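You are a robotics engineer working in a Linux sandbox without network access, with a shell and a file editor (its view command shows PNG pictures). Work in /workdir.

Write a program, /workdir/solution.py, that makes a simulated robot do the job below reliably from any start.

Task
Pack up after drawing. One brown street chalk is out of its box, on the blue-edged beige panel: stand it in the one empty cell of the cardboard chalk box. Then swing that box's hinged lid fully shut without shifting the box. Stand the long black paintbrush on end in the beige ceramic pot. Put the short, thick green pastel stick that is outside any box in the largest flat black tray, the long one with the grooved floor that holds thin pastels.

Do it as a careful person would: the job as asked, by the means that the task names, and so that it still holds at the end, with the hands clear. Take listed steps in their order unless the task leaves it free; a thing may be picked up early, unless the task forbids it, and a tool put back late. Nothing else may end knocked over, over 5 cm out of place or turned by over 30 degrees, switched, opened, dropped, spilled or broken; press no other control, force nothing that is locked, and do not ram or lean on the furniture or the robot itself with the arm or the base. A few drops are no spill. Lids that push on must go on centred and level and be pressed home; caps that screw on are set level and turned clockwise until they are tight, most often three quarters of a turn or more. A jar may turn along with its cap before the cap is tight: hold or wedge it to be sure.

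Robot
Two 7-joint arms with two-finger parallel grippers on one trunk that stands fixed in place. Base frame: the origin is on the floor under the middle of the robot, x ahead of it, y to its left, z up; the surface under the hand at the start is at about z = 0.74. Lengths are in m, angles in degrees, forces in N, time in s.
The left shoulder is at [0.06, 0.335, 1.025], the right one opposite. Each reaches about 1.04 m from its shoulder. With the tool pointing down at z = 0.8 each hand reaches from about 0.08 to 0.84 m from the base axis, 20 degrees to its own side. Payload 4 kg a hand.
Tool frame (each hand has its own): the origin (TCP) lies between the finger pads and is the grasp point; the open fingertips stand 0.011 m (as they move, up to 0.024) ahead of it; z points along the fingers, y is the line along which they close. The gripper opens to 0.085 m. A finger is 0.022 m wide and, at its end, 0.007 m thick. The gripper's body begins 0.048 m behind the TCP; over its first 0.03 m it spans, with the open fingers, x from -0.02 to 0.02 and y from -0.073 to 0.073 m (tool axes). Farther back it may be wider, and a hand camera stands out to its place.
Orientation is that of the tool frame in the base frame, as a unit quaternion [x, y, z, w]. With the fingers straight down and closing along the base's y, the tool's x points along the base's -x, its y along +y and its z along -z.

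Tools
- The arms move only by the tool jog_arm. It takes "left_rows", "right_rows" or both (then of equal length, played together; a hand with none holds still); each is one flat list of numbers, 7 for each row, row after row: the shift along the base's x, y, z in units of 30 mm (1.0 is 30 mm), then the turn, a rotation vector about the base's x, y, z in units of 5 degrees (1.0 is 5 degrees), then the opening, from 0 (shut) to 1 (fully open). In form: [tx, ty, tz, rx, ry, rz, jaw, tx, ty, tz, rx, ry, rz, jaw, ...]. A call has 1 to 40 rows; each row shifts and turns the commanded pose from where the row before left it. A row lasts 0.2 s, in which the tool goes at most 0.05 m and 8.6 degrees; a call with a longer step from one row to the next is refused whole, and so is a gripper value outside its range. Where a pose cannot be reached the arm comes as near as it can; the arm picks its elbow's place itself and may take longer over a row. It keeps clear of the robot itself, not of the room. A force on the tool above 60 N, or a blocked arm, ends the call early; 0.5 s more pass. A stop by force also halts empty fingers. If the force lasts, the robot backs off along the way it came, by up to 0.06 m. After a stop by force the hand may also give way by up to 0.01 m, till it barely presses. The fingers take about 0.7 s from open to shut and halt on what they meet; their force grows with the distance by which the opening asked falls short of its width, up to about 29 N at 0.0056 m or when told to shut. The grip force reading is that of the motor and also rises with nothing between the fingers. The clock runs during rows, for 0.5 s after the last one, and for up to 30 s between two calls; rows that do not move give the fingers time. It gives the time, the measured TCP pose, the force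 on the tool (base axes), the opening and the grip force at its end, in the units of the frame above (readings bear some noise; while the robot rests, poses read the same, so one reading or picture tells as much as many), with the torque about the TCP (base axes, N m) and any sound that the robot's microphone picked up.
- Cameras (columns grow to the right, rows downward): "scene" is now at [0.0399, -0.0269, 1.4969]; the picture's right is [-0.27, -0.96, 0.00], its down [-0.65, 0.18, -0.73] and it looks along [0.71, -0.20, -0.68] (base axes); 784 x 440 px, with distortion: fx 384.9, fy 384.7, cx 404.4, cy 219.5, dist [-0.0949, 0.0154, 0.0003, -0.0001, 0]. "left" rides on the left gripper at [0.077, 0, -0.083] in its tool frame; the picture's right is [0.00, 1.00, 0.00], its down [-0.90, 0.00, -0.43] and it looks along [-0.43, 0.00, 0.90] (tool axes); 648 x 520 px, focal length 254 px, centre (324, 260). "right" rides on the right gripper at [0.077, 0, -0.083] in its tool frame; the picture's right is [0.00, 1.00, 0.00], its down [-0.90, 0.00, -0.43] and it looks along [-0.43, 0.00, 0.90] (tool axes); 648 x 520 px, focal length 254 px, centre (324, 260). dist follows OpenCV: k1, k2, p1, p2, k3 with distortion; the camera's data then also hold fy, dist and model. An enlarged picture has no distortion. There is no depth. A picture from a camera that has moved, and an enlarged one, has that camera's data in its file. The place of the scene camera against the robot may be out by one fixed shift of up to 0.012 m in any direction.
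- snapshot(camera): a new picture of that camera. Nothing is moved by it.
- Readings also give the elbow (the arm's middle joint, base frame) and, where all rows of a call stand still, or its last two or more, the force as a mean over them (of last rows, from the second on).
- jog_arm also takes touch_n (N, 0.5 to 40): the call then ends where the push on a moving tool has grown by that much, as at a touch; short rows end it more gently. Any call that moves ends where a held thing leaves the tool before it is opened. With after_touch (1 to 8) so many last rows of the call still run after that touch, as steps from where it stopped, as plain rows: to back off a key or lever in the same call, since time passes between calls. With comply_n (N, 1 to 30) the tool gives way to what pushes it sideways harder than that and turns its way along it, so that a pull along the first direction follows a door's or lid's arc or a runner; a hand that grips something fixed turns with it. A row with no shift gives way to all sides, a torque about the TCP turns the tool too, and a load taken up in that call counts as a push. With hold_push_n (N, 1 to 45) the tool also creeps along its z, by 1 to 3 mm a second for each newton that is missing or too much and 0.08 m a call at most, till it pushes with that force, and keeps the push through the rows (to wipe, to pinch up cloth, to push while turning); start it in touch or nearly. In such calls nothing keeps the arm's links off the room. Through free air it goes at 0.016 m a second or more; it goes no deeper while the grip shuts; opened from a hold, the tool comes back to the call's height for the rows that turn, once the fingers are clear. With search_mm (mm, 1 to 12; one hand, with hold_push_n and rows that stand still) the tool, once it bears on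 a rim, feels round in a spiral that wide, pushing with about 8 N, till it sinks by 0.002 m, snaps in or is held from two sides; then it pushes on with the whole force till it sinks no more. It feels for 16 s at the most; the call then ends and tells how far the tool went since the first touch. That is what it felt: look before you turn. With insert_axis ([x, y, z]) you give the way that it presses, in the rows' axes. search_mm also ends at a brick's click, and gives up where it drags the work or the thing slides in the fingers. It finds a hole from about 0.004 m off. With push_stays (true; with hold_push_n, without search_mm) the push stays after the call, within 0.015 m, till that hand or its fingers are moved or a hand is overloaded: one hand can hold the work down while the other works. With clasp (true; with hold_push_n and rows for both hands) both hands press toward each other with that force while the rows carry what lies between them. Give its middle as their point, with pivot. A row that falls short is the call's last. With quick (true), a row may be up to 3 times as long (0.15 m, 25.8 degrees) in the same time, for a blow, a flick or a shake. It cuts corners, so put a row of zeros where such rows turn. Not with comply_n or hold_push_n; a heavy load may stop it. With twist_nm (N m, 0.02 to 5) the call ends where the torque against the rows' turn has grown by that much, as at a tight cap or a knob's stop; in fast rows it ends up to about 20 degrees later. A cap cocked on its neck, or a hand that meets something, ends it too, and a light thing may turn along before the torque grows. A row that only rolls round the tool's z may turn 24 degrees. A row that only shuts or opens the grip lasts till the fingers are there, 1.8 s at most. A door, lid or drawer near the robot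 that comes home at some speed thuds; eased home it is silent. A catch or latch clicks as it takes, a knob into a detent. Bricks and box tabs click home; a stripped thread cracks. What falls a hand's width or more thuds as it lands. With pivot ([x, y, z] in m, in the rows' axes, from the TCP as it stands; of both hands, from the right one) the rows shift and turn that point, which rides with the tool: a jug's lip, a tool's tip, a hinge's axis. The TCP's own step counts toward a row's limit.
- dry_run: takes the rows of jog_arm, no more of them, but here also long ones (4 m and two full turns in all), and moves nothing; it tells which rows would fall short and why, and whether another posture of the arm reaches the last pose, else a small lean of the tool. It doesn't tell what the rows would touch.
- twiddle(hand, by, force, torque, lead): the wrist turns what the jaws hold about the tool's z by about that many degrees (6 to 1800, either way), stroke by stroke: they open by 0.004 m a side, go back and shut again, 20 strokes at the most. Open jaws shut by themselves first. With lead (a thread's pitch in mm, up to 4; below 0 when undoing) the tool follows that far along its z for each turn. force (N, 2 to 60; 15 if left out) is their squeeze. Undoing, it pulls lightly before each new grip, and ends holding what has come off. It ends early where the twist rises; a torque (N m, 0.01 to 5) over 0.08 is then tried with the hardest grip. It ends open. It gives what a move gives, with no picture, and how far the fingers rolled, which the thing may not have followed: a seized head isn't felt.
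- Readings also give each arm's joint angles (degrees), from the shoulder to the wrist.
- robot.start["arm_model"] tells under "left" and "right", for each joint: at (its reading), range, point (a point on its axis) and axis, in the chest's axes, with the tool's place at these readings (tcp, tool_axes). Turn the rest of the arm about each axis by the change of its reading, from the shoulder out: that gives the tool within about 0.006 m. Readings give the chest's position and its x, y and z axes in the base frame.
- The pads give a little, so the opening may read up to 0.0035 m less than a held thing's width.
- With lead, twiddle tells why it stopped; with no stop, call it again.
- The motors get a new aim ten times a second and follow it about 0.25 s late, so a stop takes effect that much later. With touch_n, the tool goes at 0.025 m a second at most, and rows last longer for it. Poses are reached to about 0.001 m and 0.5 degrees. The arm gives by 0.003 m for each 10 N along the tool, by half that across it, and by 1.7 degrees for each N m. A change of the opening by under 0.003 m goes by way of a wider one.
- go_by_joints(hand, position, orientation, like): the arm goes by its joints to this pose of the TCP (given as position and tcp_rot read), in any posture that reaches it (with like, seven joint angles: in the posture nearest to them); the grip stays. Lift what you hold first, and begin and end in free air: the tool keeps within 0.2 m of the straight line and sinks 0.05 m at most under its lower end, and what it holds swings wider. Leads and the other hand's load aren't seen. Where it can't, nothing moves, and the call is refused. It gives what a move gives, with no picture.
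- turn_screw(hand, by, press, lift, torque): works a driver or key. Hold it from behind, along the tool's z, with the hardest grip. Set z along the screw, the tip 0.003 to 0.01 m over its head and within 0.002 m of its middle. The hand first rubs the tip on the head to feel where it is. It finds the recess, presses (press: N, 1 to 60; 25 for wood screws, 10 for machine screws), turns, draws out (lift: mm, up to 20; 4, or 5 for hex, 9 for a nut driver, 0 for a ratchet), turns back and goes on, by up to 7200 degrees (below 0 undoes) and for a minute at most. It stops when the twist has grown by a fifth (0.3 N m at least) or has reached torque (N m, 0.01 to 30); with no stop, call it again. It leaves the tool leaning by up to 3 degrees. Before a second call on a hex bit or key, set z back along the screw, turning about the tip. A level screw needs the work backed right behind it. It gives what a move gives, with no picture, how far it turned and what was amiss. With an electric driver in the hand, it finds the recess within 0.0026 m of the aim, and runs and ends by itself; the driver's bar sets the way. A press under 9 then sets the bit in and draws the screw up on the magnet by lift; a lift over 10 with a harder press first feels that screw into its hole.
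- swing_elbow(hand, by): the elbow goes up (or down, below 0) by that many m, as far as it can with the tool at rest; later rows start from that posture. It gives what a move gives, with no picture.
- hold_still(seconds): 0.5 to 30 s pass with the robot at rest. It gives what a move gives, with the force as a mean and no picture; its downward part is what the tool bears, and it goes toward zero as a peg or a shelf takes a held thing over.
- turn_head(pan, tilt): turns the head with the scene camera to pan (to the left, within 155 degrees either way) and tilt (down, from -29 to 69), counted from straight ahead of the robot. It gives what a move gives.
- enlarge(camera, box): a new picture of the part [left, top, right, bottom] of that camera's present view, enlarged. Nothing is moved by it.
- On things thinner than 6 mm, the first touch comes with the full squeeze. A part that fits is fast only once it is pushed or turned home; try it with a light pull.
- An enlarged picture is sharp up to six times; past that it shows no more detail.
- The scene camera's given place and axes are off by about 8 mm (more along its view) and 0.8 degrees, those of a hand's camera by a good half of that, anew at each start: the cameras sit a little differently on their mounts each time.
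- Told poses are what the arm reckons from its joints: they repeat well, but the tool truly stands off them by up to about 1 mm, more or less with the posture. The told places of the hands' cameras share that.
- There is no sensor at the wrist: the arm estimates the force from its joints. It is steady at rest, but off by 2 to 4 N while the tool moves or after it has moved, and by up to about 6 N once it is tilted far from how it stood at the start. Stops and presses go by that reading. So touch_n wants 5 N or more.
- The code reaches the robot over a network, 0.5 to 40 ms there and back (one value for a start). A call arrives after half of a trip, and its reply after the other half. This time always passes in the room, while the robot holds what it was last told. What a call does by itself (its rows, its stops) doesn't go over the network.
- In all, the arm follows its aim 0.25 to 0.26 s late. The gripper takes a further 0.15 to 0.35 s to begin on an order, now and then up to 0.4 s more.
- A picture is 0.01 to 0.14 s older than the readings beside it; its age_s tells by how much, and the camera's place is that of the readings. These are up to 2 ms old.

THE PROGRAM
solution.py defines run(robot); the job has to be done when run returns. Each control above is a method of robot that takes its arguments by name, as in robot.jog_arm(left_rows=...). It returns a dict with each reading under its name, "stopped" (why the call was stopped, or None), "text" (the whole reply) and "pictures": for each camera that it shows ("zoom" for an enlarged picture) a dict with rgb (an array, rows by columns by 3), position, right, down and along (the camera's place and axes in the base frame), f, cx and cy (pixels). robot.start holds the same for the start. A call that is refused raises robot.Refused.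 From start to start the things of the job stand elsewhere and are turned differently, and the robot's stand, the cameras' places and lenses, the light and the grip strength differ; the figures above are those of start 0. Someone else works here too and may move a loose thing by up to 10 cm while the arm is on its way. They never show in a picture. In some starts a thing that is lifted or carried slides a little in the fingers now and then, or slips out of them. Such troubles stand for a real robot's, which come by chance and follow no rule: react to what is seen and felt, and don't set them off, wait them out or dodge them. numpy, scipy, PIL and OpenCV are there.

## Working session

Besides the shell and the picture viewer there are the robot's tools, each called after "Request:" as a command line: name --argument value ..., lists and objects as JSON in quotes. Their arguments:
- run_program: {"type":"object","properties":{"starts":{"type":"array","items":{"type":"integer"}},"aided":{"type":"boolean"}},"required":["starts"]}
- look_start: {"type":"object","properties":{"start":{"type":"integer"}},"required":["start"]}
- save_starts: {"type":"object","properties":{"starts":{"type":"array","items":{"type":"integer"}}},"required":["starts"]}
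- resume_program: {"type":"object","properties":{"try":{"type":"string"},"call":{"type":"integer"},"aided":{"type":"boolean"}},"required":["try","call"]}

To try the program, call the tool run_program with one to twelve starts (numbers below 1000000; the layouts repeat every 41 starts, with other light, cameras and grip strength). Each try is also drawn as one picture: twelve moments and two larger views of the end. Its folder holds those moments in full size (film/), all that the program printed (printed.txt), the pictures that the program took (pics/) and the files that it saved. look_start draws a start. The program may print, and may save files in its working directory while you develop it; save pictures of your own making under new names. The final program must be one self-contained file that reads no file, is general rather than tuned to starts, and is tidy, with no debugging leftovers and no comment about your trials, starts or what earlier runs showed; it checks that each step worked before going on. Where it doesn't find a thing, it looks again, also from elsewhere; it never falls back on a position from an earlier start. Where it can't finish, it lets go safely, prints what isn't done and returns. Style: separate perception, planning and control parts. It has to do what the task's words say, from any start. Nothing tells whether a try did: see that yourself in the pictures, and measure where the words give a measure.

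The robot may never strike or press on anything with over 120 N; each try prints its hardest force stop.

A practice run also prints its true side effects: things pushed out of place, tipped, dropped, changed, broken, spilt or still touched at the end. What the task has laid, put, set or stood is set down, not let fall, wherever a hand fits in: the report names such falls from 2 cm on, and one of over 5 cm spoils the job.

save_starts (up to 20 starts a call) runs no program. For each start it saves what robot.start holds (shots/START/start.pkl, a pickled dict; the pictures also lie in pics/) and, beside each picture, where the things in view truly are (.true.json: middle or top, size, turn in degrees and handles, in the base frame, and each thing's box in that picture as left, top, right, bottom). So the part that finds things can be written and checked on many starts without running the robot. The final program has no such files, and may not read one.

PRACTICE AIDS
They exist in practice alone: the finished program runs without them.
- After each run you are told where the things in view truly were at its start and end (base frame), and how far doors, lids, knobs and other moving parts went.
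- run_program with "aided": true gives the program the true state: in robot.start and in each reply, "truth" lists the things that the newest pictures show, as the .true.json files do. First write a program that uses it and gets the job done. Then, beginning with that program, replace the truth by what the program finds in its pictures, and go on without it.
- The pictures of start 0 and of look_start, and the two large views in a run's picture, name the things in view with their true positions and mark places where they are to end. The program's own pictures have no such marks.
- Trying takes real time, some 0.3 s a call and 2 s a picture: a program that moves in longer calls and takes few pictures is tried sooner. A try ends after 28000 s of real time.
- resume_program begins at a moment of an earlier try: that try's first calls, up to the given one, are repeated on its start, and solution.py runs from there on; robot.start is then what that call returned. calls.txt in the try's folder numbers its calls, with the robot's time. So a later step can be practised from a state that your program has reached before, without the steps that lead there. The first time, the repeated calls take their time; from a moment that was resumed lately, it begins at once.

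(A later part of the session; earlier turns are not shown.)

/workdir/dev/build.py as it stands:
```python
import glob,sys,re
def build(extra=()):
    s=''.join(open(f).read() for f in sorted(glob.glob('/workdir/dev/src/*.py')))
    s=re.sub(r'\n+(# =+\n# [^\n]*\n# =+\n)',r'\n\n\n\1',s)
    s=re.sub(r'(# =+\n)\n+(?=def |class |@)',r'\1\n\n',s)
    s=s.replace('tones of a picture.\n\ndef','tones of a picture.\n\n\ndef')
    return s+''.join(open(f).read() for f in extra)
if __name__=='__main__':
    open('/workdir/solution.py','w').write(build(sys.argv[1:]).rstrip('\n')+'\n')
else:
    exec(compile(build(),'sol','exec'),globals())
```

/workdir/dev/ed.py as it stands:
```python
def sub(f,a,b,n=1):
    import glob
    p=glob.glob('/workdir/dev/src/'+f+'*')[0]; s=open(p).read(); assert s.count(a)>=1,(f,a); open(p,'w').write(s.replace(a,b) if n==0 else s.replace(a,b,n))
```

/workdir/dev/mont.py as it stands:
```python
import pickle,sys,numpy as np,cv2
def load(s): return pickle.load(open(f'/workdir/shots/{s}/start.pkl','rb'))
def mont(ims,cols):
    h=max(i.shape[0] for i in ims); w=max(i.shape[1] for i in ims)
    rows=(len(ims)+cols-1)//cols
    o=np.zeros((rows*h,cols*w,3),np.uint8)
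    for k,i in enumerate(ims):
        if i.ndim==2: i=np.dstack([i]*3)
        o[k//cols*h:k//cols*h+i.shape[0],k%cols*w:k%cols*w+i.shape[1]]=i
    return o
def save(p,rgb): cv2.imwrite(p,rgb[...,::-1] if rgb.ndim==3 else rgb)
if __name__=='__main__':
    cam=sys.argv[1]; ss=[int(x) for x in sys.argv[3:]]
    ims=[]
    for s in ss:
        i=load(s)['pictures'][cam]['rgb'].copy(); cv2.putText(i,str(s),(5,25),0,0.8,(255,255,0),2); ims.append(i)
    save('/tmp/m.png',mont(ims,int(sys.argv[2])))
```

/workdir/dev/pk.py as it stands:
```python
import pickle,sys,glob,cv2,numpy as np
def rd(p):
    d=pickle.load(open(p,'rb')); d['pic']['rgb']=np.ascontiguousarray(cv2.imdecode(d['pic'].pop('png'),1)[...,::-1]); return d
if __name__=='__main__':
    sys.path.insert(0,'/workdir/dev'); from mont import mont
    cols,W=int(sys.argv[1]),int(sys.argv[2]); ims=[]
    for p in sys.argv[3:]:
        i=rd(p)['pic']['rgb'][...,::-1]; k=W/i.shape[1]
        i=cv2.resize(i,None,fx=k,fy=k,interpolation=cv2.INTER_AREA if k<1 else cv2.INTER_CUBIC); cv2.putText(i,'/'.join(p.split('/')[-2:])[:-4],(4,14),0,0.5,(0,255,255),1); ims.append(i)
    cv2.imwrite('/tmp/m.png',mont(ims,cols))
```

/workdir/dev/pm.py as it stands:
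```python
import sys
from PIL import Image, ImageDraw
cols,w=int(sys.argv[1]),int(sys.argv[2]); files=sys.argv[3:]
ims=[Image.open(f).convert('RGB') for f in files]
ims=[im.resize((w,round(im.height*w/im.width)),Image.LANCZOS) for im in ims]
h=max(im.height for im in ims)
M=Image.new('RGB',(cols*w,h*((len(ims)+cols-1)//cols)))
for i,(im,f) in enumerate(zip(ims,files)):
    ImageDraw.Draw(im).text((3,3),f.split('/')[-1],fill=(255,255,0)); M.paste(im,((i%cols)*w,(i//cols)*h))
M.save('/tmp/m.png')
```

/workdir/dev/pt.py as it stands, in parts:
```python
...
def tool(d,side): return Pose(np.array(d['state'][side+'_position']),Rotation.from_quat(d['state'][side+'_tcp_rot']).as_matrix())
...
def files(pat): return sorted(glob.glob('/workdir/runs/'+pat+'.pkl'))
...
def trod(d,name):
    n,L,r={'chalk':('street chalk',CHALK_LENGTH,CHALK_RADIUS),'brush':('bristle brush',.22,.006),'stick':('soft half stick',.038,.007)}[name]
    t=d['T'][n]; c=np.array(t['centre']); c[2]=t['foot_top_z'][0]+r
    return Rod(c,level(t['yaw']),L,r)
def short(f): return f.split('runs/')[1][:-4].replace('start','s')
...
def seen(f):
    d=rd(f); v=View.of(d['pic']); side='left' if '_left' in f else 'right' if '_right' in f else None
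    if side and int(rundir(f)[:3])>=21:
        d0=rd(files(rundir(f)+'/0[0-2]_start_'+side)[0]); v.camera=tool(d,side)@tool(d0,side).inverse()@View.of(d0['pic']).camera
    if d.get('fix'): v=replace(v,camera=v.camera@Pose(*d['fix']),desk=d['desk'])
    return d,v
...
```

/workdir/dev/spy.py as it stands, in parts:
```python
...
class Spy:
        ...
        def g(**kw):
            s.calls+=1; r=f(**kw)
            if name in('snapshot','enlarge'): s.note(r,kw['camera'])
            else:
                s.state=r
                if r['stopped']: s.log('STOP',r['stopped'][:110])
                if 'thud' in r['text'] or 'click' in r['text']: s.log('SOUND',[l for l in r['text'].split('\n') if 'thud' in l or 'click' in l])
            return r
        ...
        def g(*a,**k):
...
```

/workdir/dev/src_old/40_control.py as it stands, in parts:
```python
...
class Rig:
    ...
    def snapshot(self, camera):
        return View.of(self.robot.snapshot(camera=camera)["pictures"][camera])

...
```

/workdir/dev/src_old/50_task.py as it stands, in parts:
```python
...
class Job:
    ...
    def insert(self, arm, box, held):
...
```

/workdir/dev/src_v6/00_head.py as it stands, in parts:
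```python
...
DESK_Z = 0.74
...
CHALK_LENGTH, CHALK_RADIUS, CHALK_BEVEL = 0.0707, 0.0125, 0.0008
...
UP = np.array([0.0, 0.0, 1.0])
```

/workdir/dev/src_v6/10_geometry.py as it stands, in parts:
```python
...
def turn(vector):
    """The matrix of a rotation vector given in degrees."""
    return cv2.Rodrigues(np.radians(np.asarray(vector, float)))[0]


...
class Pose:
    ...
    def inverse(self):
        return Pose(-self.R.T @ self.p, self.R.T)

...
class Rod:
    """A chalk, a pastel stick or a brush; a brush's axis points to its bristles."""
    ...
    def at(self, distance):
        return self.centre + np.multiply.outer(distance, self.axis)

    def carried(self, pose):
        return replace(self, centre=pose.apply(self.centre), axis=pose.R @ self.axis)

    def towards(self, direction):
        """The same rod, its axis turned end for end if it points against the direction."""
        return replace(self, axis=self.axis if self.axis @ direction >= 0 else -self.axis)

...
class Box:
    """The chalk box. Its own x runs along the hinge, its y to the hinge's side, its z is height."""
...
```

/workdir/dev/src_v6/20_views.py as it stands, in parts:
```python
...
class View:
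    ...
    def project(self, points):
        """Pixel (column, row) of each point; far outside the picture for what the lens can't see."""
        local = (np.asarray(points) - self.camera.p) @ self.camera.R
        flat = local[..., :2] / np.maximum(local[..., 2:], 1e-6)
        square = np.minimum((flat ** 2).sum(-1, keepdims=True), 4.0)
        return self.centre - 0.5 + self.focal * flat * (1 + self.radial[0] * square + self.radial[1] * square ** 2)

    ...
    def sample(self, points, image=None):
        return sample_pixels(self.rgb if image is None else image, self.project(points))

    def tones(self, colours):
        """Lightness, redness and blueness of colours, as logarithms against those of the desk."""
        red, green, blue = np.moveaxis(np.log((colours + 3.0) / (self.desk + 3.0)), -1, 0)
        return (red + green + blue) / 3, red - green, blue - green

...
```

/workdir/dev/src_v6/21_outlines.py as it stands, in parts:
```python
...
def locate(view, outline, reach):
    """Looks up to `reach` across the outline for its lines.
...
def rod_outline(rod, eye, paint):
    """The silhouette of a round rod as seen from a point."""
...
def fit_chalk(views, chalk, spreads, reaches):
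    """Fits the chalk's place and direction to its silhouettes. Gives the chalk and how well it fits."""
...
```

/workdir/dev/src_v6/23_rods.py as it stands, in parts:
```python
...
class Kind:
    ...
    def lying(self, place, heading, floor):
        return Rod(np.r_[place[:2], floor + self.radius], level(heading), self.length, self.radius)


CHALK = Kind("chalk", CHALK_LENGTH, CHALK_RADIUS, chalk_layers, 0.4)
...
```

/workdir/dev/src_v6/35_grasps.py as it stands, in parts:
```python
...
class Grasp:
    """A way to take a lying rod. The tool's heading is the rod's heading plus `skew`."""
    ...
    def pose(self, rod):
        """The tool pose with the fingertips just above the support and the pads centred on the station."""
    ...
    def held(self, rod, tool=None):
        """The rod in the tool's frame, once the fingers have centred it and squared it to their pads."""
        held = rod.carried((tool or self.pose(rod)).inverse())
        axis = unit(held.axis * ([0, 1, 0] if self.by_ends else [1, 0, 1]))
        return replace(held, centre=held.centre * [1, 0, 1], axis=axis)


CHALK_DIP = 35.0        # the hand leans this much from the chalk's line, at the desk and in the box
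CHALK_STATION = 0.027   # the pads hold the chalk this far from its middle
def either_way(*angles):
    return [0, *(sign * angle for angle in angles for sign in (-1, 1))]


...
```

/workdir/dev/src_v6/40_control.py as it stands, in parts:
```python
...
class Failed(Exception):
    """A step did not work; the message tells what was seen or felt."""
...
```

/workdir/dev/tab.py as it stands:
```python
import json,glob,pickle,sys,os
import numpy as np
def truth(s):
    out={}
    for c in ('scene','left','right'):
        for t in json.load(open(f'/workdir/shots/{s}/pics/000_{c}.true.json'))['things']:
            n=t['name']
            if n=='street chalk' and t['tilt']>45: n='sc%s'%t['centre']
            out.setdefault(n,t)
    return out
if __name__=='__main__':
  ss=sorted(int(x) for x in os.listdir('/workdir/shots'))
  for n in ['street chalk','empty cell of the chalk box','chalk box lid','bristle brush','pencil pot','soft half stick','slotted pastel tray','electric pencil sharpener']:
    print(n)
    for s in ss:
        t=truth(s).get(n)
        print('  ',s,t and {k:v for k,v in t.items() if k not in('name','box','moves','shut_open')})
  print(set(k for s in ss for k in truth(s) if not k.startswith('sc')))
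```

```bash
cd /workdir/dev; python3 build.py >/dev/null; cat > tchalk.py <<'E'
import sys; sys.path.insert(0,'/workdir/dev')
from pt import *
def cases(pat):
    for f in files(pat+'/*_chalk_at_box_leftZ'):
        n=int(f.split('/')[-1][:2]); g=glob.glob(f.rsplit('/',1)[0]+f'/{n+1:02d}_chalk_at_box_sceneZ.pkl')
        if not g: continue
        d,near=seen(f); d2,far=seen(g[0])
        t=d['now'].get('street chalk') or d2['now'].get('street chalk')
        tl=tool(d,'left'); held=Rod(np.array([0.0105,0,0.0345]),None,CHALK_LENGTH,CHALK_RADIUS)
        g0=Grasp(0,CHALK_DIP,True,-CHALK_STATION); held=g0.held(CHALK.lying([0,0],0,DESK_Z))
        chalk=held.carried(tl)
        box=Box(Pose(np.array([0.6505,0.1275,0])+(d['sh'] if d['sh'] is not None else 0),turn(UP*-135)),101,(1,0))
        yield f,d,near,far,chalk,t,box
if __name__=='__main__':
  for f,d,near,far,chalk,t,box in cases(sys.argv[1]):
    R=(0.008, 0.005, 0.003, 0.002, 0.0012, 0.001)
    c,sh=fit_chalk([near,far],chalk,[0.005]*3+[6]*3,R)
    out=f"{short(f)[:14]} share {sh:.2f} moved {((c.centre-chalk.centre)*1000).round(1)}"
    for v in(near,far):
        seen_=replace(c,length=CHALK_LENGTH-2*CHALK_BEVEL,radius=CHALK_RADIUS+0.0001)
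        res=[]
        for paint in(chalk_brown,None):
            o=rod_outline(seen_,v.camera.p,paint); px,nm,ct=locate(v,o,0.001); m=abs(((v.project(o.points)-px)*nm).sum(1))<0.0006
            res+=[(m&(ct>0.35)).mean(),(m&(ct>0.2)).mean()]
        out+=f" | {np.round(res,2)}"
    tn=near.tones(near.sample(c.at(np.linspace(-.02,.02,5))[None])[0].astype(float)); out+=f" tones {np.median(tn,axis=1).round(2)}"
    print(out)
E
OMP_NUM_THREADS=1 python3 tchalk.py '067*'; OMP_NUM_THREADS=1 python3 tchalk.py '04[24]*' | head -50
```

```text
067_s423/19_ch share 0.49 moved [ 0.7  0.3 -0. ] | [0.67 0.7  0.87 0.9 ] | [0.34 0.34 0.65 0.69] tones [-1.67  0.44 -0.4 ]
067_s423/21_ch share 0.53 moved [ 0.5  0.5 -0. ] | [0.71 0.73 0.87 0.88] | [0.4  0.41 0.71 0.76] tones [-1.7   0.41 -0.36]
042_s212/20_ch share 0.61 moved [ 1.4 -1.3  0.4] | [0.73 0.76 0.87 0.87] | [0.47 0.47 0.56 0.57] tones [-1.72  0.4  -0.27]
042_s212/22_ch share 0.55 moved [ 1.6 -1.4  0.3] | [0.69 0.69 0.83 0.83] | [0.41 0.41 0.57 0.6 ] tones [-1.66  0.4  -0.3 ]
042_s213/20_ch share 0.57 moved [ 0.1  0.4 -0.4] | [0.7  0.76 0.85 0.9 ] | [0.4  0.4  0.55 0.59] tones [-1.58  0.4  -0.36]
042_s213/22_ch share 0.60 moved [ 0.2  0.3 -0.3] | [0.72 0.77 0.88 0.91] | [0.48 0.49 0.63 0.65] tones [-1.65  0.39 -0.32]
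042_s214/19_ch share 0.60 moved [-1.   1.   0.5] | [0.73 0.76 0.86 0.86] | [0.49 0.49 0.62 0.66] tones [-1.56  0.38 -0.24]
042_s214/21_ch share 0.63 moved [-0.8  1.   0.7] | [0.82 0.83 0.87 0.89] | [0.5  0.5  0.71 0.74] tones [-1.53  0.39 -0.23]
042_s215/20_ch share 0.62 moved [ 1.3 -1.   0.3] | [0.72 0.72 0.86 0.86] | [0.54 0.54 0.67 0.7 ] tones [-1.43  0.4  -0.33]
042_s215/22_ch share 0.59 moved [ 1.2 -0.8  0.2] | [0.67 0.72 0.78 0.83] | [0.49 0.49 0.59 0.63] tones [-1.69  0.43 -0.34]
042_s216/19_ch share 0.62 moved [ 0.3 -0.1 -0.9] | [0.71 0.71 0.81 0.81] | [0.51 0.51 0.66 0.7 ] tones [-1.5   0.38 -0.25]
042_s216/21_ch share 0.61 moved [ 0.1  0.1 -0.8] | [0.74 0.78 0.78 0.81] | [0.45 0.45 0.63 0.66] tones [-1.51  0.39 -0.27]
042_s217/20_ch share 0.61 moved [-0.1  0.3 -0. ] | [0.7  0.72 0.81 0.83] | [0.49 0.49 0.63 0.68] tones [-1.41  0.38 -0.29]
042_s217/22_ch share 0.56 moved [-0.3  0.4  0.1] | [0.62 0.62 0.73 0.73] | [0.48 0.5  0.66 0.68] tones [-1.62  0.4  -0.34]
042_s218/20_ch share 0.62 moved [ 0.2 -0.   0.1] | [0.74 0.76 0.86 0.86] | [0.47 0.47 0.61 0.66] tones [-1.68  0.46 -0.27]
042_s218/22_ch share 0.57 moved [ 0.4 -0.1  0.1] | [0.7  0.7  0.74 0.74] | [0.45 0.45 0.6  0.64] tones [-1.6   0.4  -0.28]
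042_s219/19_ch share 0.62 moved [ 0.5 -0.5 -0.1] | [0.78 0.79 0.94 0.94] | [0.48 0.48 0.64 0.66] tones [-1.44  0.37 -0.24]
042_s219/21_ch share 0.62 moved [ 0.4 -0.5 -0.2] | [0.79 0.79 0.88 0.88] | [0.46 0.46 0.66 0.66] tones [-1.69  0.43 -0.28]
042_s220/20_ch share 0.62 moved [ 0.   0.3 -0.2] | [0.76 0.77 0.89 0.89] | [0.51 0.51 0.59 0.67] tones [-1.67  0.41 -0.35]
042_s220/22_ch share 0.60 moved [-0.1  0.2 -0.3] | [0.8  0.8  0.86 0.86] | [0.41 0.43 0.61 0.67] tones [-1.75  0.41 -0.36]
042_s221/19_ch share 0.59 moved [ 0.1  0.2 -0.1] | [0.64 0.67 0.81 0.84] | [0.48 0.48 0.66 0.69] tones [-1.43  0.36 -0.27]
042_s221/21_ch share 0.62 moved [ 0.2 -0.  -0.2] | [0.73 0.74 0.76 0.77] | [0.51 0.53 0.8  0.82] tones [-1.55  0.36 -0.3 ]
042_s222/20_ch share 0.65 moved [ 1.1 -1.   0.4] | [0.85 0.85 0.91 0.91] | [0.45 0.45 0.6  0.64] tones [-1.48  0.38 -0.28]
042_s222/22_ch share 0.62 moved [ 0.9 -0.5  0.4] | [0.77 0.81 0.81 0.85] | [0.45 0.45 0.62 0.65] tones [-1.39  0.38 -0.28]
042_s223/20_ch share 0.58 moved [ 0.8 -0.4  1. ] | [0.68 0.71 0.79 0.82] | [0.47 0.47 0.61 0.62] tones [-1.69  0.42 -0.3 ]
042_s223/22_ch share 0.55 moved [ 0.9 -0.6  0.8] | [0.68 0.68 0.71 0.71] | [0.45 0.46 0.59 0.62] tones [-1.53  0.39 -0.29]
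044_s224/20_ch share 0.58 moved [ 1.4 -1.7 -0.4] | [0.72 0.72 0.85 0.85] | [0.43 0.44 0.59 0.65] tones [-1.59  0.39 -0.37]
044_s224/22_ch share 0.60 moved [ 0.9 -1.3 -0.4] | [0.77 0.81 0.81 0.85] | [0.44 0.47 0.65 0.69] tones [-1.64  0.42 -0.36]
044_s225/21_ch share 0.65 moved [-0.3  0.5 -0.4] | [0.78 0.81 0.88 0.91] | [0.56 0.56 0.64 0.64] tones [-1.66  0.38 -0.3 ]
044_s225/23_ch share 0.65 moved [-0.3  0.6 -0.4] | [0.82 0.82 0.93 0.93] | [0.49 0.5  0.64 0.67] tones [-1.67  0.37 -0.26]
044_s226/19_ch share 0.57 moved [ 1.  -1.   0.2] | [0.61 0.64 0.74 0.77] | [0.52 0.52 0.67 0.72] tones [-1.53  0.39 -0.24]
044_s226/21_ch share 0.64 moved [ 1.5 -1.5  0.1] | [0.78 0.79 0.87 0.88] | [0.5  0.5  0.66 0.67] tones [-1.56  0.41 -0.28]
044_s227/20_ch share 0.56 moved [-0.2  0.8  0.7] | [0.63 0.66 0.83 0.86] | [0.47 0.47 0.61 0.66] tones [-1.44  0.36 -0.28]
044_s227/22_ch share 0.56 moved [-0.6  0.5  0.5] | [0.69 0.72 0.81 0.82] | [0.43 0.45 0.61 0.64] tones [-1.67  0.42 -0.35]
044_s228/19_ch share 0.61 moved [ 0.7 -0.4 -0.5] | [0.79 0.79 0.93 0.93] | [0.43 0.43 0.62 0.65] tones [-1.58  0.37 -0.27]
044_s228/21_ch share 0.59 moved [ 0.6 -0.5 -0.6] | [0.78 0.78 0.94 0.94] | [0.38 0.38 0.55 0.62] tones [-1.79  0.45 -0.35]
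044_s229/19_ch share 0.65 moved [ 0.2  0.2 -0.4] | [0.83 0.83 0.88 0.88] | [0.51 0.51 0.63 0.64] tones [-1.42  0.4  -0.29]
044_s229/21_ch share 0.57 moved [-0.4  1.  -0.2] | [0.71 0.76 0.78 0.82] | [0.45 0.46 0.61 0.65] tones [-1.51  0.38 -0.34]
044_s230/20_ch share 0.61 moved [ 0.5 -0.2 -0.1] | [0.68 0.7  0.83 0.83] | [0.53 0.53 0.65 0.68] tones [-1.51  0.4  -0.32]
044_s230/22_ch share 0.56 moved [ 0.1  0.2 -0. ] | [0.65 0.66 0.76 0.77] | [0.47 0.47 0.64 0.64] tones [-1.5  0.4 -0.3]
044_s231/20_ch share 0.61 moved [ 1.  -0.7  0.8] | [0.73 0.73 0.8  0.8 ] | [0.47 0.47 0.65 0.68] tones [-1.53  0.39 -0.3 ]
044_s231/22_ch share 0.64 moved [ 1.1 -0.8 -0.6] | [0.8  0.8  0.89 0.89] | [0.47 0.47 0.64 0.65] tones [-1.6   0.39 -0.29]
044_s232/19_ch share 0.58 moved [ 1.1 -0.7 -0.5] | [0.78 0.79 0.91 0.91] | [0.37 0.38 0.52 0.57] tones [-1.49  0.4  -0.28]
044_s232/21_ch share 0.56 moved [ 0.9 -0.3 -0.4] | [0.64 0.67 0.7  0.73] | [0.5  0.5  0.62 0.67] tones [-1.38  0.39 -0.26]
044_s233/20_ch share 0.62 moved [0.3 0.1 0. ] | [0.72 0.74 0.87 0.87] | [0.57 0.57 0.71 0.72] tones [-1.5   0.39 -0.29]
044_s233/22_ch share 0.61 moved [0.1 0.3 0.1] | [0.7  0.7  0.82 0.82] | [0.52 0.53 0.67 0.7 ] tones [-1.5   0.41 -0.29]
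044_s234/20_ch share 0.55 moved [ 0.2 -0.1  0.7] | [0.66 0.69 0.76 0.79] | [0.5  0.5  0.68 0.74] tones [-1.38  0.36 -0.28]
044_s234/22_ch share 0.61 moved [ 0.7 -0.7  0.6] | [0.79 0.79 0.86 0.86] | [0.45 0.46 0.61 0.69] tones [-1.37  0.38 -0.28]
044_s235/19_ch share 0.56 moved [-0.2  0.2  0.2] | [0.63 0.66 0.79 0.83] | [0.48 0.48 0.63 0.66] tones [-1.57  0.41 -0.26]
044_s235/21_ch share 0.57 moved [-0.1  0.1  0.3] | [0.65 0.66 0.73 0.73] | [0.5  0.52 0.61 0.65] tones [-1.49  0.37 -0.23]
```

```bash
cd /workdir/dev; cat > tchalk2.py <<'E'
from tchalk import *
rng=np.random.default_rng(0); rows=[]
R=(0.008, 0.005, 0.003, 0.002, 0.0012, 0.001)
for f,d,near,far,chalk,t,box in itertools.chain(cases('067*'),itertools.islice(cases('04[24]*'),0,48,3)):
    c,sh=fit_chalk([near,far],chalk,[0.005]*3+[6]*3,R); tl=tool(d,'left')
    for k in range(12):
        s=rng.uniform(0.3,1.6)
        g=replace(c,centre=c.centre+tl.R@(s*rng.normal(0,[0.008,0.0005,0.008])),axis=turn(tl.R[:,1]*s*rng.normal(0,10))@c.axis)
        e,s2=fit_chalk([near,far],g,[0.005]*3+[6]*3,R)
        down=lambda r:r.towards(UP).at(-r.length/2)
        off=(down(g)-down(c))*1000; er=(down(e)-down(c))*1000
        rows.append((s2,np.linalg.norm(er[:2]),abs(er[2]),np.linalg.norm(off[:2]),abs(off[2])))
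rows=np.array(rows)
for lo,hi in zip(np.arange(0,0.7,0.05),np.arange(0.05,0.75,0.05)):
    m=(rows[:,0]>=lo)&(rows[:,0]<hi)
    if m.any(): print(f"{lo:.2f}-{hi:.2f} n={m.sum():3d} foot xy err med {np.median(rows[m,1]):.1f} max {rows[m,1].max():.1f}  z err med {np.median(rows[m,2]):.1f} max {rows[m,2].max():.1f} | start off med {np.median(rows[m,3]):.1f} {np.median(rows[m,4]):.1f}")
E
OMP_NUM_THREADS=1 python3 tchalk2.py
```

```text
0.10-0.15 n=  1 foot xy err med 12.4 max 12.4  z err med 24.7 max 24.7 | start off med 13.0 24.8
0.15-0.20 n=  7 foot xy err med 18.7 max 38.6  z err med 17.0 max 24.1 | start off med 21.3 15.8
0.20-0.25 n= 13 foot xy err med 10.8 max 30.8  z err med 9.3 max 27.0 | start off med 15.5 10.9
0.25-0.30 n= 13 foot xy err med 9.6 max 26.1  z err med 4.1 max 29.2 | start off med 18.4 10.1
0.30-0.35 n= 10 foot xy err med 7.1 max 11.5  z err med 6.5 max 18.3 | start off med 12.9 9.4
0.35-0.40 n=  9 foot xy err med 3.3 max 8.0  z err med 3.7 max 17.7 | start off med 12.9 6.0
0.40-0.45 n=  6 foot xy err med 1.1 max 1.6  z err med 3.3 max 23.3 | start off med 4.9 9.3
0.45-0.50 n= 10 foot xy err med 0.7 max 1.7  z err med 4.8 max 25.0 | start off med 6.8 10.8
0.50-0.55 n= 29 foot xy err med 0.2 max 1.2  z err med 3.5 max 20.8 | start off med 4.1 9.0
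0.55-0.60 n= 36 foot xy err med 0.0 max 1.1  z err med 0.0 max 7.5 | start off med 4.2 3.0
0.60-0.65 n= 80 foot xy err med 0.0 max 0.3  z err med 0.0 max 0.3 | start off med 4.5 2.8
0.65-0.70 n=  2 foot xy err med 0.1 max 0.2  z err med 0.0 max 0.1 | start off med 10.2 0.8
```

```bash
cd /workdir/dev; cat > tchalk3.py <<'E'
from tchalk import *
rng=np.random.default_rng(int(sys.argv[1])); rows=[]
R=(0.008, 0.005, 0.003, 0.002, 0.0012, 0.001)
def multi(views,tl,held,bonus=0.02):
    out=[]
    for slid,pitch in itertools.product((0,-0.011,0.011),(0,-13,13)):
        g=replace(held,centre=held.at(slid)); P=Pose(np.zeros(3),turn([0,pitch,0])); g=g.carried(P)
        c,s=fit_chalk(views,g.carried(tl),[0.005]*3+[6]*3,R); out.append((s-bonus*(bool(slid)+bool(pitch)),s,c))
    return max(out,key=lambda o:o[0])[1:]
down=lambda r:r.towards(UP).at(-r.length/2)
part=int(sys.argv[1])
for f,d,near,far,chalk,t,box in itertools.islice(itertools.chain(cases('067*'),cases('04[24]*')),part,None,2):
    c,sh=fit_chalk([near,far],chalk,[0.005]*3+[6]*3,R); tl=tool(d,'left'); t0=time.time()
    s,m=multi([near,far],tl,chalk.carried(tl.inverse())); out=f"{short(f)[:11]} {sh:.2f} {s:.2f} d{((down(m)-down(c))*1000).round(1)} {time.time()-t0:.1f}s |"
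    for k in range(2):
        h=c.carried(tl.inverse()); sl,pi=rng.uniform(-.018,.018),rng.uniform(-22,22)
        h=replace(h,centre=h.at(sl)).carried(Pose(np.zeros(3),turn([0,pi,0])))
        e,s1=fit_chalk([near,far],h.carried(tl),[0.005]*3+[6]*3,R); s2,m=multi([near,far],tl,h)
        out+=f" ({sl*1000:3.0f},{pi:3.0f}) one {s1:.2f} {np.linalg.norm(down(e)-down(c))*1000:4.1f} multi {s2:.2f} {np.linalg.norm(down(m)-down(c))*1000:4.1f} |"
    print(out,flush=True)
E
export OMP_NUM_THREADS=1; (python3 tchalk3.py 0 > /tmp/a0 & python3 tchalk3.py 1 > /tmp/a1; wait); cat /tmp/a0 /tmp/a1
```

```text
067_s423/19 0.49 0.52 d[-0.1  0.1  0. ] 1.2s | (  5,-10) one 0.50  0.2 multi 0.50  0.2 | (-17,-21) one 0.13 27.1 multi 0.51  0.2 |
042_s212/20 0.61 0.61 d[-0.  0.  0.] 1.3s | ( 11, 18) one 0.15 30.1 multi 0.61  0.0 | (  4, 10) one 0.50  5.4 multi 0.61  0.0 |
042_s213/20 0.57 0.57 d[ 0. -0. -0.] 1.2s | (  2, 19) one 0.20 17.9 multi 0.56  0.1 | ( 11,-22) one 0.22 25.0 multi 0.54  0.0 |
042_s214/19 0.60 0.62 d[-0.  0.  0.] 1.3s | ( 13,-21) one 0.28 22.5 multi 0.61  0.1 | (  8,-14) one 0.35  9.1 multi 0.64  0.1 |
042_s215/20 0.62 0.62 d[ 0. -0.  0.] 1.8s | ( 13,  2) one 0.51 13.2 multi 0.62  0.0 | ( -7, -3) one 0.62  0.0 multi 0.62  0.0 |
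042_s216/19 0.62 0.62 d[ 0. -0. -0.] 1.3s | (-17,-17) one 0.33 22.5 multi 0.62  0.1 | (  6,  6) one 0.53  8.0 multi 0.62  0.1 |
042_s217/20 0.61 0.61 d[ 0. -0. -0.] 1.3s | (  4, -5) one 0.62  0.0 multi 0.62  0.0 | ( 18, 21) one 0.13 36.0 multi 0.53  7.8 |
042_s218/20 0.62 0.62 d[ 0. -0. -0.] 1.2s | (  7,  7) one 0.53  5.4 multi 0.62  0.1 | (  7, -5) one 0.62  0.1 multi 0.62  0.1 |
042_s219/19 0.62 0.62 d[ 0.  0. -0.] 1.3s | (-13, 10) one 0.61  0.1 multi 0.61  0.1 | (  1, -8) one 0.61  0.1 multi 0.61  0.1 |
042_s220/20 0.62 0.64 d[-0.1  0.1 -0. ] 1.2s | ( -1, 17) one 0.29 10.6 multi 0.63  0.1 | ( 16, -6) one 0.55  8.0 multi 0.65  0.1 |
042_s221/19 0.59 0.59 d[-0.  0.  0.] 1.3s | (  3, -8) one 0.57  0.1 multi 0.57  0.1 | (  3, -7) one 0.59  0.1 multi 0.59  0.1 |
042_s222/20 0.65 0.65 d[0. 0. 0.] 1.2s | ( -4, 17) one 0.25 18.0 multi 0.65  0.0 | (-10,  5) one 0.61  1.0 multi 0.64  0.2 |
042_s223/20 0.58 0.58 d[0. 0. 0.] 1.2s | (-15, 15) one 0.27 15.5 multi 0.60  0.1 | ( 10,-11) one 0.56  0.2 multi 0.56  0.2 |
044_s224/20 0.58 0.58 d[-0.  0.  0.] 1.2s | ( 14,-19) one 0.20 23.6 multi 0.57  0.1 | ( -6,-15) one 0.29  7.3 multi 0.59  0.0 |
044_s225/21 0.65 0.68 d[-0.1  0.1 -0. ] 1.3s | ( -2, 13) one 0.66  0.2 multi 0.68  0.0 | (-10,-20) one 0.29 18.5 multi 0.67  0.0 |
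044_s226/19 0.57 0.60 d[ 0.1 -0.   0. ] 1.3s | ( -3,-13) one 0.38  6.0 multi 0.59  0.0 | (-15,  4) one 0.56  1.0 multi 0.59  0.0 |
044_s227/20 0.56 0.56 d[-0.  0.  0.] 1.3s | ( -7,  8) one 0.55  0.1 multi 0.58  0.2 | (-11, 19) one 0.27 14.4 multi 0.56  0.4 |
044_s228/19 0.61 0.61 d[-0.  0.  0.] 1.2s | ( -5,-17) one 0.29 14.4 multi 0.61  0.2 | (  5, 19) one 0.25 13.1 multi 0.64  0.4 |
044_s229/19 0.65 0.65 d[-0.  0.  0.] 1.2s | ( -2, 20) one 0.32 17.8 multi 0.64  0.1 | ( -0, -3) one 0.64  0.1 multi 0.64  0.1 |
044_s230/20 0.61 0.61 d[ 0. -0. -0.] 1.2s | (  4, 22) one 0.19 26.6 multi 0.61  0.1 | ( 16, -2) one 0.48 21.1 multi 0.62  0.0 |
044_s231/20 0.61 0.61 d[-0.  0.  0.] 1.3s | (  9, -0) one 0.59  1.0 multi 0.61  0.1 | (  1, 13) one 0.60  0.9 multi 0.60  0.9 |
044_s232/19 0.58 0.61 d[ 0.1 -0.  -0. ] 1.1s | ( -3, 10) one 0.60  0.1 multi 0.60  0.1 | (  8, 19) one 0.14 28.6 multi 0.57  0.1 |
044_s233/20 0.62 0.62 d[ 0. -0. -0.] 1.2s | (-14, 10) one 0.54  3.6 multi 0.63  0.1 | ( 15, 21) one 0.14 32.0 multi 0.54  6.1 |
044_s234/20 0.55 0.57 d[-0.1  0.1 -0. ] 1.2s | (-17, 16) one 0.28  9.7 multi 0.56  0.6 | ( 17, 20) one 0.18 30.7 multi 0.56  0.1 |
044_s235/19 0.56 0.56 d[ 0. -0. -0.] 1.3s | (-13, 21) one 0.23 19.5 multi 0.55  0.1 | ( 14, 14) one 0.32 23.6 multi 0.55  0.4 |
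067_s423/21 0.53 0.53 d[-0. -0.  0.] 1.2s | (  0, 20) one 0.25 18.2 multi 0.54  0.1 | (-13, 20) one 0.19 22.1 multi 0.53  0.2 |
042_s212/22 0.55 0.55 d[-0. -0.  0.] 1.4s | ( -7, -3) one 0.55  0.0 multi 0.55  0.0 | ( 12, -4) one 0.49  7.0 multi 0.56  0.0 |
042_s213/22 0.60 0.60 d[-0.  0.  0.] 1.3s | (  2,-21) one 0.24 17.2 multi 0.60  0.0 | (  9,  2) one 0.49  6.8 multi 0.60  0.2 |
042_s214/21 0.63 0.63 d[-0.  0. -0.] 1.3s | ( -6, 13) one 0.63  0.1 multi 0.63  0.1 | ( -7, -2) one 0.63  0.0 multi 0.63  0.0 |
042_s215/22 0.59 0.59 d[-0.  0.  0.] 1.3s | (-13, -4) one 0.48  3.9 multi 0.59  0.2 | (-11,-10) one 0.52  3.6 multi 0.60  0.1 |
042_s216/21 0.61 0.61 d[0. 0. 0.] 1.3s | (  9,-10) one 0.61  0.1 multi 0.61  0.1 | ( -1, 21) one 0.26 19.4 multi 0.60  0.1 |
042_s217/22 0.56 0.56 d[ 0. -0.  0.] 1.3s | ( 17, 10) one 0.46 19.2 multi 0.55  0.0 | (  1,-10) one 0.55  0.0 multi 0.55  0.0 |
042_s218/22 0.57 0.57 d[-0.  0. -0.] 1.3s | (-12, 21) one 0.28 15.4 multi 0.58  0.1 | (  1,-17) one 0.27 13.3 multi 0.58  0.0 |
042_s219/21 0.62 0.62 d[ 0. -0.  0.] 1.3s | (  4, 12) one 0.54  6.8 multi 0.61  0.0 | (  4, 18) one 0.31 11.5 multi 0.62  0.1 |
042_s220/22 0.60 0.62 d[-0.4  0.2  0.1] 1.4s | (-17,  1) one 0.40 16.3 multi 0.60  0.0 | ( -1,-19) one 0.30 11.5 multi 0.64  0.0 |
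042_s221/21 0.62 0.62 d[-0.  0. -0.] 1.3s | (  5, 16) one 0.28 12.4 multi 0.62  0.0 | (  3,-11) one 0.61  0.0 multi 0.61  0.0 |
042_s222/22 0.62 0.62 d[-0.  0.  0.] 1.3s | ( 12,  0) one 0.51  9.5 multi 0.62  0.0 | (  0, 11) one 0.61  0.0 multi 0.63  0.1 |
042_s223/22 0.55 0.55 d[-0.  0.  0.] 1.4s | (-13, 14) one 0.56  0.2 multi 0.56  0.2 | (  7, 13) one 0.52  5.3 multi 0.57  0.2 |
044_s224/22 0.60 0.60 d[-0. -0. -0.] 1.3s | (-11, 13) one 0.60  0.1 multi 0.60  0.1 | (-11,-18) one 0.18 20.2 multi 0.60  0.1 |
044_s225/23 0.65 0.65 d[-0. -0. -0.] 1.3s | ( 13, 16) one 0.18 24.0 multi 0.63  0.1 | ( 14, -1) one 0.52 12.4 multi 0.65  0.1 |
044_s226/21 0.64 0.64 d[-0.  0. -0.] 1.3s | ( -8,-22) one 0.17 25.7 multi 0.63  0.1 | (  5, 10) one 0.58  5.8 multi 0.66  0.1 |
044_s227/22 0.56 0.56 d[-0. -0.  0.] 1.3s | ( 12,-10) one 0.54  0.3 multi 0.56  0.3 | (-10,  6) one 0.57  0.5 multi 0.57  0.5 |
044_s228/21 0.59 0.59 d[ 0. -0.  0.] 1.3s | ( 11, 20) one 0.17 26.5 multi 0.55  0.1 | (-13, -1) one 0.47  4.8 multi 0.58  0.2 |
044_s229/21 0.57 0.59 d[-0.1  0.1  0. ] 1.3s | ( 14, -3) one 0.48  7.3 multi 0.58  0.1 | (  3,-21) one 0.28 19.8 multi 0.58  0.1 |
044_s230/22 0.56 0.56 d[ 0. -0. -0.] 1.3s | (  6, 18) one 0.23 15.7 multi 0.56  0.1 | ( 12, 17) one 0.28 18.7 multi 0.55  0.1 |
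044_s231/22 0.64 0.64 d[-0.  0.  0.] 1.2s | (  6,-11) one 0.65  0.4 multi 0.65  0.4 | ( 10,-13) one 0.63  0.2 multi 0.63  0.2 |
044_s232/21 0.56 0.56 d[ 0. -0. -0.] 1.2s | ( 12,-19) one 0.31 15.7 multi 0.56  0.1 | ( 12,-15) one 0.33  9.1 multi 0.57  0.0 |
044_s233/22 0.61 0.61 d[ 0. -0.  0.] 1.2s | ( -4, -8) one 0.62  0.1 multi 0.62  0.1 | (  7,-14) one 0.30  7.8 multi 0.61  0.0 |
044_s234/22 0.61 0.64 d[-0.1  0.1  0.1] 1.2s | ( -4,-22) one 0.28 21.4 multi 0.62  0.2 | ( -9, -3) one 0.60  0.3 multi 0.60  0.3 |
044_s235/21 0.57 0.57 d[ 0. -0. -0.] 1.2s | (-14,  6) one 0.55  1.0 multi 0.57  0.0 | ( -4, 10) one 0.57  0.1 multi 0.57  0.1 |
```

```bash
cd /workdir/dev; python3 - <<'E'
from ed import sub
sub('23','''def measure_chalk(view, guess):''','''def measure_held_chalk(views, tool, held):
    """The chalk in the tool's frame, also if it has slid or turned between the pads; None if it isn't seen."""
    guesses = (replace(held, centre=held.at(slid)).carried(tool @ Pose(np.zeros(3), turn([0, pitch, 0])))
               for slid in either_way(0.011) for pitch in either_way(13))
    fits = (fit_chalk(views, guess, [0.005] * 3 + [6] * 3, (0.008, *CHALK_REACHES)) for guess in guesses)
    chalk, share = max(fits, key=lambda fit: fit[1])
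    return chalk.carried(tool.inverse()) if share > 0.4 else None


def measure_chalk(view, guess):''')
sub('23','''[0.01] * 3 + [0.01, 0.01, 6], (0.005, 0.003, 0.002, 0.0012, 0.001))''','''[0.01] * 3 + [0.01, 0.01, 6], CHALK_REACHES)''')
sub('45','''        chalk, share = fit_chalk([near, far], chalk, [0.005] * 3 + [6] * 3, (0.008, 0.005, 0.003, 0.002, 0.0012, 0.001))
        if share < 0.45:
            raise Failed("the chalk isn't seen clearly in the hand")
        return chalk.carried(arm.pose.inverse())
''','''        held = measure_held_chalk([near, far], arm.pose, held)
        if held is None:
            raise Failed("the chalk isn't seen clearly in the hand")
        return held
''')
E
grep -n "0.005, 0.003, 0.002" src/*.py; cat src/10*.py | sed -n 1,110p; cat src/00*.py
```

```text
src/22_box.py:81:    values, share = fit_outlines(model, [*camera_spread, *box_spread], (0.005, 0.003, 0.002, 0.0012, 0.001))

# ======================================================================================
# Geometry
# ======================================================================================

def unit(vector):
    return np.asarray(vector, float) / np.linalg.norm(vector)


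def level(heading):
    """The level unit vector that has this heading."""
    return np.array([np.cos(np.radians(heading)), np.sin(np.radians(heading)), 0.0])


def heading_of(vector):
    return np.degrees(np.arctan2(vector[1], vector[0]))


def wrapped(angle, period=360.0):
    return (angle + period / 2) % period - period / 2


def angle_between(a, b):
    return np.degrees(np.arctan2(np.linalg.norm(np.cross(a, b)), np.dot(a, b)))


def turn(vector):
    """The matrix of a rotation vector given in degrees."""
    return cv2.Rodrigues(np.radians(np.asarray(vector, float)))[0]


def turn_vector(matrix):
    return Rotation.from_matrix(matrix).as_rotvec(degrees=True)


def swing(a, b):
    """The rotation vector of the smallest turn from direction a to direction b."""
    axis = np.cross(a, b)
    return axis / max(np.linalg.norm(axis), 1e-12) * angle_between(a, b)


def aim(heading, dip, camera_up):
    """Tool axes for fingers that point along a heading, dipped below level, and close level."""
    ahead, sin, cos = level(heading), np.sin(np.radians(dip)), np.cos(np.radians(dip))
    z = ahead * cos - UP * sin
    x = (ahead * sin + UP * cos) * (1 if camera_up else -1)
    return np.column_stack([x, np.cross(z, x), z])


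def fingertip_lead(opening):
    """How far the fingertips stand ahead of the TCP."""
    return 0.024 - 0.013 * (opening / FULL_OPENING) ** 2.6


@dataclass
class Pose:
    p: np.ndarray
    R: np.ndarray

    @staticmethod
    def of(position, axes):
        """From a place and three axes that are square to each other but for rounding."""
        return Pose(np.array(position, float), Rotation.from_matrix(np.transpose(axes)).as_matrix())

    def moved(self, shift):
        return Pose(self.p + shift, self.R)

    def raised(self, height):
        return self.moved(UP * height)

    def apply(self, points):
        return np.asarray(points) @ self.R.T + self.p

    def inverse(self):
        return Pose(-self.R.T @ self.p, self.R.T)

    def __matmul__(self, other):
        return Pose(self.apply(other.p), self.R @ other.R)

    def gap_to(self, other):
        """Distance and angle to another pose."""
        return np.linalg.norm(other.p - self.p), np.linalg.norm(turn_vector(other.R @ self.R.T))

    def is_near(self, other, distance, angle):
        return bool(np.all(np.array(self.gap_to(other)) < [distance, angle]))


@dataclass
class Rod:
    """A chalk, a pastel stick or a brush; a brush's axis points to its bristles."""
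    centre: np.ndarray
    axis: np.ndarray
    length: float
    radius: float

    @staticmethod
    def between(start, end, radius):
        return Rod((start + end) / 2, unit(end - start), np.linalg.norm(end - start), radius)

    def at(self, distance):
        return self.centre + np.multiply.outer(distance, self.axis)

    def carried(self, pose):
        return replace(self, centre=pose.apply(self.centre), axis=pose.R @ self.axis)

    def towards(self, direction):
        """The same rod, its axis turned end for end if it points against the direction."""
        return replace(self, axis=self.axis if self.axis @ direction >= 0 else -self.axis)

    @property
"""Pack up after drawing: chalk into its box, lid shut, brush into the pot, green pastel into the tray.

The parts of this file, in order: measures, geometry, perception (pictures to places), planning
(places to arm paths), control (paths to robot calls) and the task's steps.
Lengths are in metres and angles in degrees; places are in the robot's base frame.
"""
import itertools
from dataclasses import dataclass, replace
from functools import partial

import cv2
import numpy as np
from scipy import ndimage
from scipy.spatial.transform import Rotation

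# ======================================================================================
# Measures of the things and of the hand
# ======================================================================================

DESK_Z = 0.74
PANEL_Z = 0.749
WORK_AREA = (0.25, 1.25, -0.75, 0.60)       # x from, x to, y from, y to

CHALK_LENGTH, CHALK_RADIUS, CHALK_BEVEL = 0.0707, 0.0125, 0.0008
STICK_LENGTH, STICK_RADIUS = 0.038, 0.007
BRUSH_LENGTH, BRUSH_RADIUS = 0.22, 0.006
BRUSH_FOOT = -0.106     # where its handle is seen to end, from its middle
BRUSH_BELLY = 0.025     # where it is thickest

BOX_WIDTH, BOX_DEPTH, BOX_WALL = 0.15, 0.116, 0.002
BOX_COLUMNS, BOX_ROWS = 5, 4
CELL_PITCH, DIVIDER_THICKNESS = (0.0293, 0.0282), 0.0013
BOX_FLOOR_Z, DIVIDER_Z, CHALK_TOP_Z, BOX_RIM_Z = 0.743, 0.8029, 0.8132, 0.815
HINGE_Z, LID_LENGTH = 0.816, 0.119

POT_RADIUS, POT_BORE = 0.0365, 0.032
POT_FLOOR_Z, POT_RIM_Z = 0.745, 0.835

BOWL_FOOT_RADIUS, BOWL_RADIUS, BOWL_RIM_Z = 0.053, 0.076, 0.80
SHARPENER_RADIUS, SHARPENER_TOP_Z = 0.062, 0.862
TRAY_FLOOR_Z = 0.752

FULL_OPENING = 0.085
PAD_HALF_WIDTH, PAD_THICKNESS = 0.011, 0.007
PALM_EDGE = np.array([0.02, 0.0, -0.055])      # hides from the hand's camera what lies beyond it

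UP = np.array([0.0, 0.0, 1.0])
```

```bash
cd /workdir/runs/066_start429; cat calls.txt | cut -c1-160 | sed -n 118,175p | tr '\n' ';'; ls pics | grep png | tail -32 | tr '\n' ' '
```

```text
118 247.6 s jog_arm;119 249.3 s jog_arm;120 251.6 s jog_arm;121 255.0 s go_by_joints;122 255.1 s snapshot;123 256.1 s enlarge;124 256.1 s snapshot;125 256.5 s enlarge;126 256.6 s snapshot;127 260.5 s enlarge;128 261.6 s enlarge;129 265.4 s jog_arm;130 269.0 s go_by_joints;131 270.3 s jog_arm;132 271.4 s hold_still;133 271.4 s enlarge;134 271.6 s enlarge;135 274.6 s jog_arm;136 276.6 s jog_arm;137 280.6 s go_by_joints;138 282.4 s jog_arm;139 283.4 s hold_still;140 283.5 s snapshot;141 285.9 s jog_arm;142 286.9 s hold_still;143 287.0 s snapshot;144 290.3 s jog_arm;145 291.3 s hold_still;146 291.4 s snapshot;147 294.4 s jog_arm;148 295.6 s jog_arm;149 301.3 s jog_arm;150 302.4 s hold_still;151 302.4 s enlarge;152 302.7 s enlarge;153 303.6 s jog_arm;154 308.3 s jog_arm;155 310.9 s jog_arm;156 313.0 s jog_arm;157 314.8 s jog_arm;158 316.3 s jog_arm;159 322.5 s go_by_joints;160 322.5 s snapshot;161 323.5 s enlarge;162 323.6 s snapshot;163 325.1 s enlarge;164 325.3 s snapshot;165 325.7 s enlarge;166 325.8 s enlarge;167 325.9 s enlarge;168 326.0 s enlarge;169 326.1 s enlarge;170 331.2 s jog_arm;171 334.2 s go_by_joints;172 336.2 s jog_arm;173 337.2 s hold_still;174 337.3 s snapshot;175 338.6 s jog_arm;133_right.png 137_right.png 140_right.png 148_scene.png 149_zoom.png 150_scene.png 151_zoom.png 152_scene.png 153_zoom.png 154_zoom.png 160_zoom.png 161_zoom.png 167_right.png 171_right.png 174_right.png 180_zoom.png 181_zoom.png 190_scene.png 191_zoom.png 192_scene.png 193_zoom.png 194_scene.png 195_zoom.png 196_zoom.png 197_zoom.png 198_zoom.png 199_zoom.png 204_right.png 207_right.png 211_right.png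 222_scene.png 223_zoom.png 
```

```bash
cd /workdir/dev; python3 - <<'E'
from ed import sub
sub('23','(0.008, *CHALK_REACHES)','(0.008, *REACHES)')
sub('23','''[0.01, 0.01, 6], CHALK_REACHES)''','''[0.01, 0.01, 6], REACHES)''')
sub('22','''[*camera_spread, *box_spread], (0.005, 0.003, 0.002, 0.0012, 0.001))''','''[*camera_spread, *box_spread], REACHES)''')
sub('21','''@dataclass
class Outline:''','''REACHES = (0.005, 0.003, 0.002, 0.0012, 0.001)      # how far from the model its lines are sought, round by round


@dataclass
class Outline:''')
E
python3 build.py; cd /workdir/runs/066_start429; sed -n 148,160p calls.txt; python3 /workdir/dev/pm.py 3 430 pics/174_right.png pics/180_zoom.png pics/181_zoom.png pics/190_scene.png pics/191_zoom.png pics/223_zoom.png
```

```text
148 295.6 s jog_arm
149 301.3 s jog_arm
150 302.4 s hold_still
151 302.4 s enlarge
152 302.7 s enlarge
153 303.6 s jog_arm
154 308.3 s jog_arm
155 310.9 s jog_arm
156 313.0 s jog_arm
157 314.8 s jog_arm
158 316.3 s jog_arm
159 322.5 s go_by_joints
160 322.5 s snapshot
```

View /tmp/m.png

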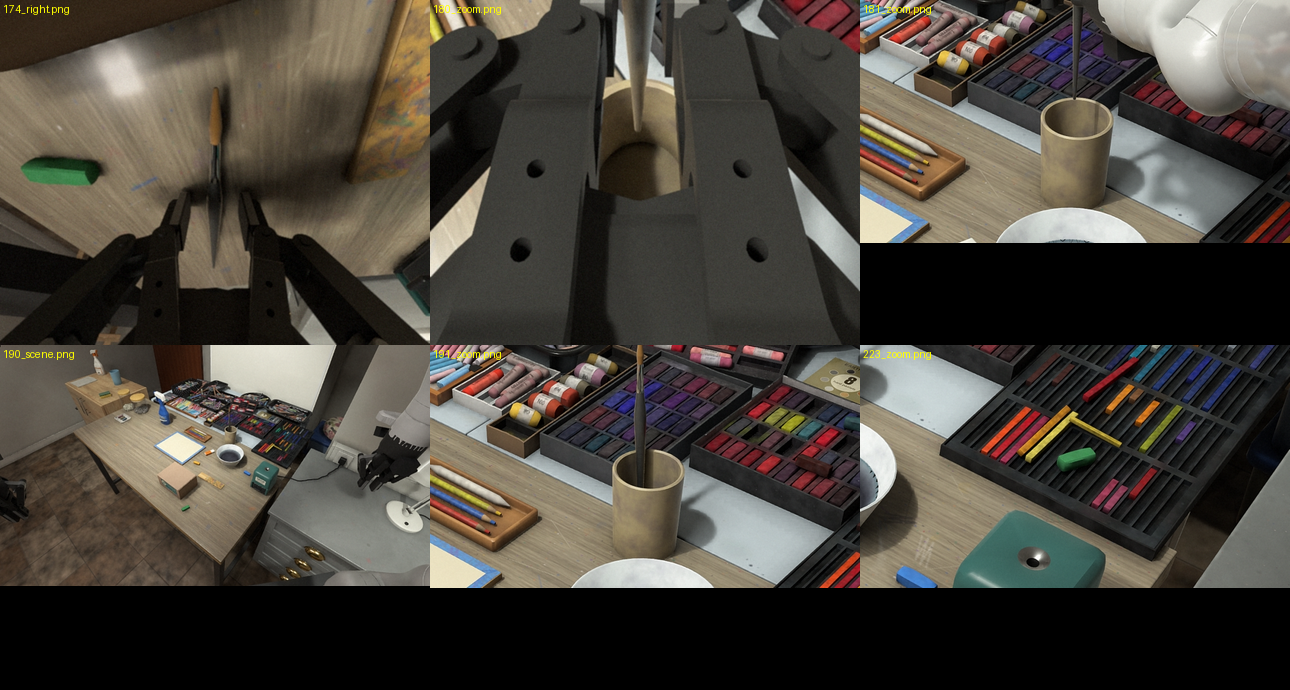

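```bash
cd /workdir; cat > solution.py <<'E'
def run(robot):
    s=robot.start
    print(s['t'],s['stopped'],s['right_position'],s['right_width'],s['right_grip_force'],s['right_ft_force'])
    print([ (t['name'],t.get('centre'),t.get('tilt')) for t in robot.snapshot(camera='scene')['truth'] if 'brush' in t['name']])
E
for r in 428 431 426; do grep -n -B12 -m1 "xxxx" runs/066_start$r/calls.txt; python3 - <<E
L=[l.split() for l in open('/workdir/runs/066_start$r/calls.txt')]
print(' '.join(f"{l[3][:3]}{float(l[1])-float(p[1]):.1f}" for p,l in zip(L[-52:],L[-51:-25])))
E
done;  python3 - <<E
L=[l.split() for l in open('/workdir/runs/066_start429/calls.txt')]
print(' '.join(f"{l[0]}{l[3][:3]}{float(l[1])-float(p[1]):.1f}" for p,l in zip(L[-52:],L[-51:-25])))
E
```

```text
jog2.3 hol1.0 sna0.1 jog3.1 hol1.0 sna0.1 jog2.8 jog1.2 jog8.7 hol1.1 enl0.0 enl0.2 jog1.2 jog4.7 jog2.9 jog1.7 jog1.9 jog1.7 go_7.8 sna0.1 enl1.1 sna0.1 enl1.4 sna0.2 enl0.4 enl0.1
jog2.5 hol1.1 sna0.0 jog3.3 hol1.1 sna0.0 jog3.1 jog1.3 jog8.5 hol1.0 enl0.0 enl0.3 jog1.0 jog4.7 jog2.7 jog1.8 jog1.7 jog2.4 go_6.0 sna0.0 enl1.0 sna0.1 enl1.4 sna0.2 enl0.4 enl0.1
hol1.1 sna0.0 jog3.2 hol1.1 sna0.0 jog3.0 jog1.1 jog8.7 jog3.1 hol1.1 enl0.0 enl0.2 jog0.9 jog4.7 jog2.6 jog1.7 jog1.7 jog1.5 go_6.4 sna0.0 enl1.1 sna0.1 enl1.5 sna0.2 enl0.4 enl0.1
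141jog2.4 142hol1.0 143sna0.1 144jog3.3 145hol1.0 146sna0.1 147jog3.0 148jog1.2 149jog5.7 150hol1.1 151enl0.0 152enl0.3 153jog0.9 154jog4.7 155jog2.6 156jog2.1 157jog1.8 158jog1.5 159go_6.2 160sna0.0 161enl1.0 162sna0.1 163enl1.5 164sna0.2 165enl0.4 166enl0.1
```

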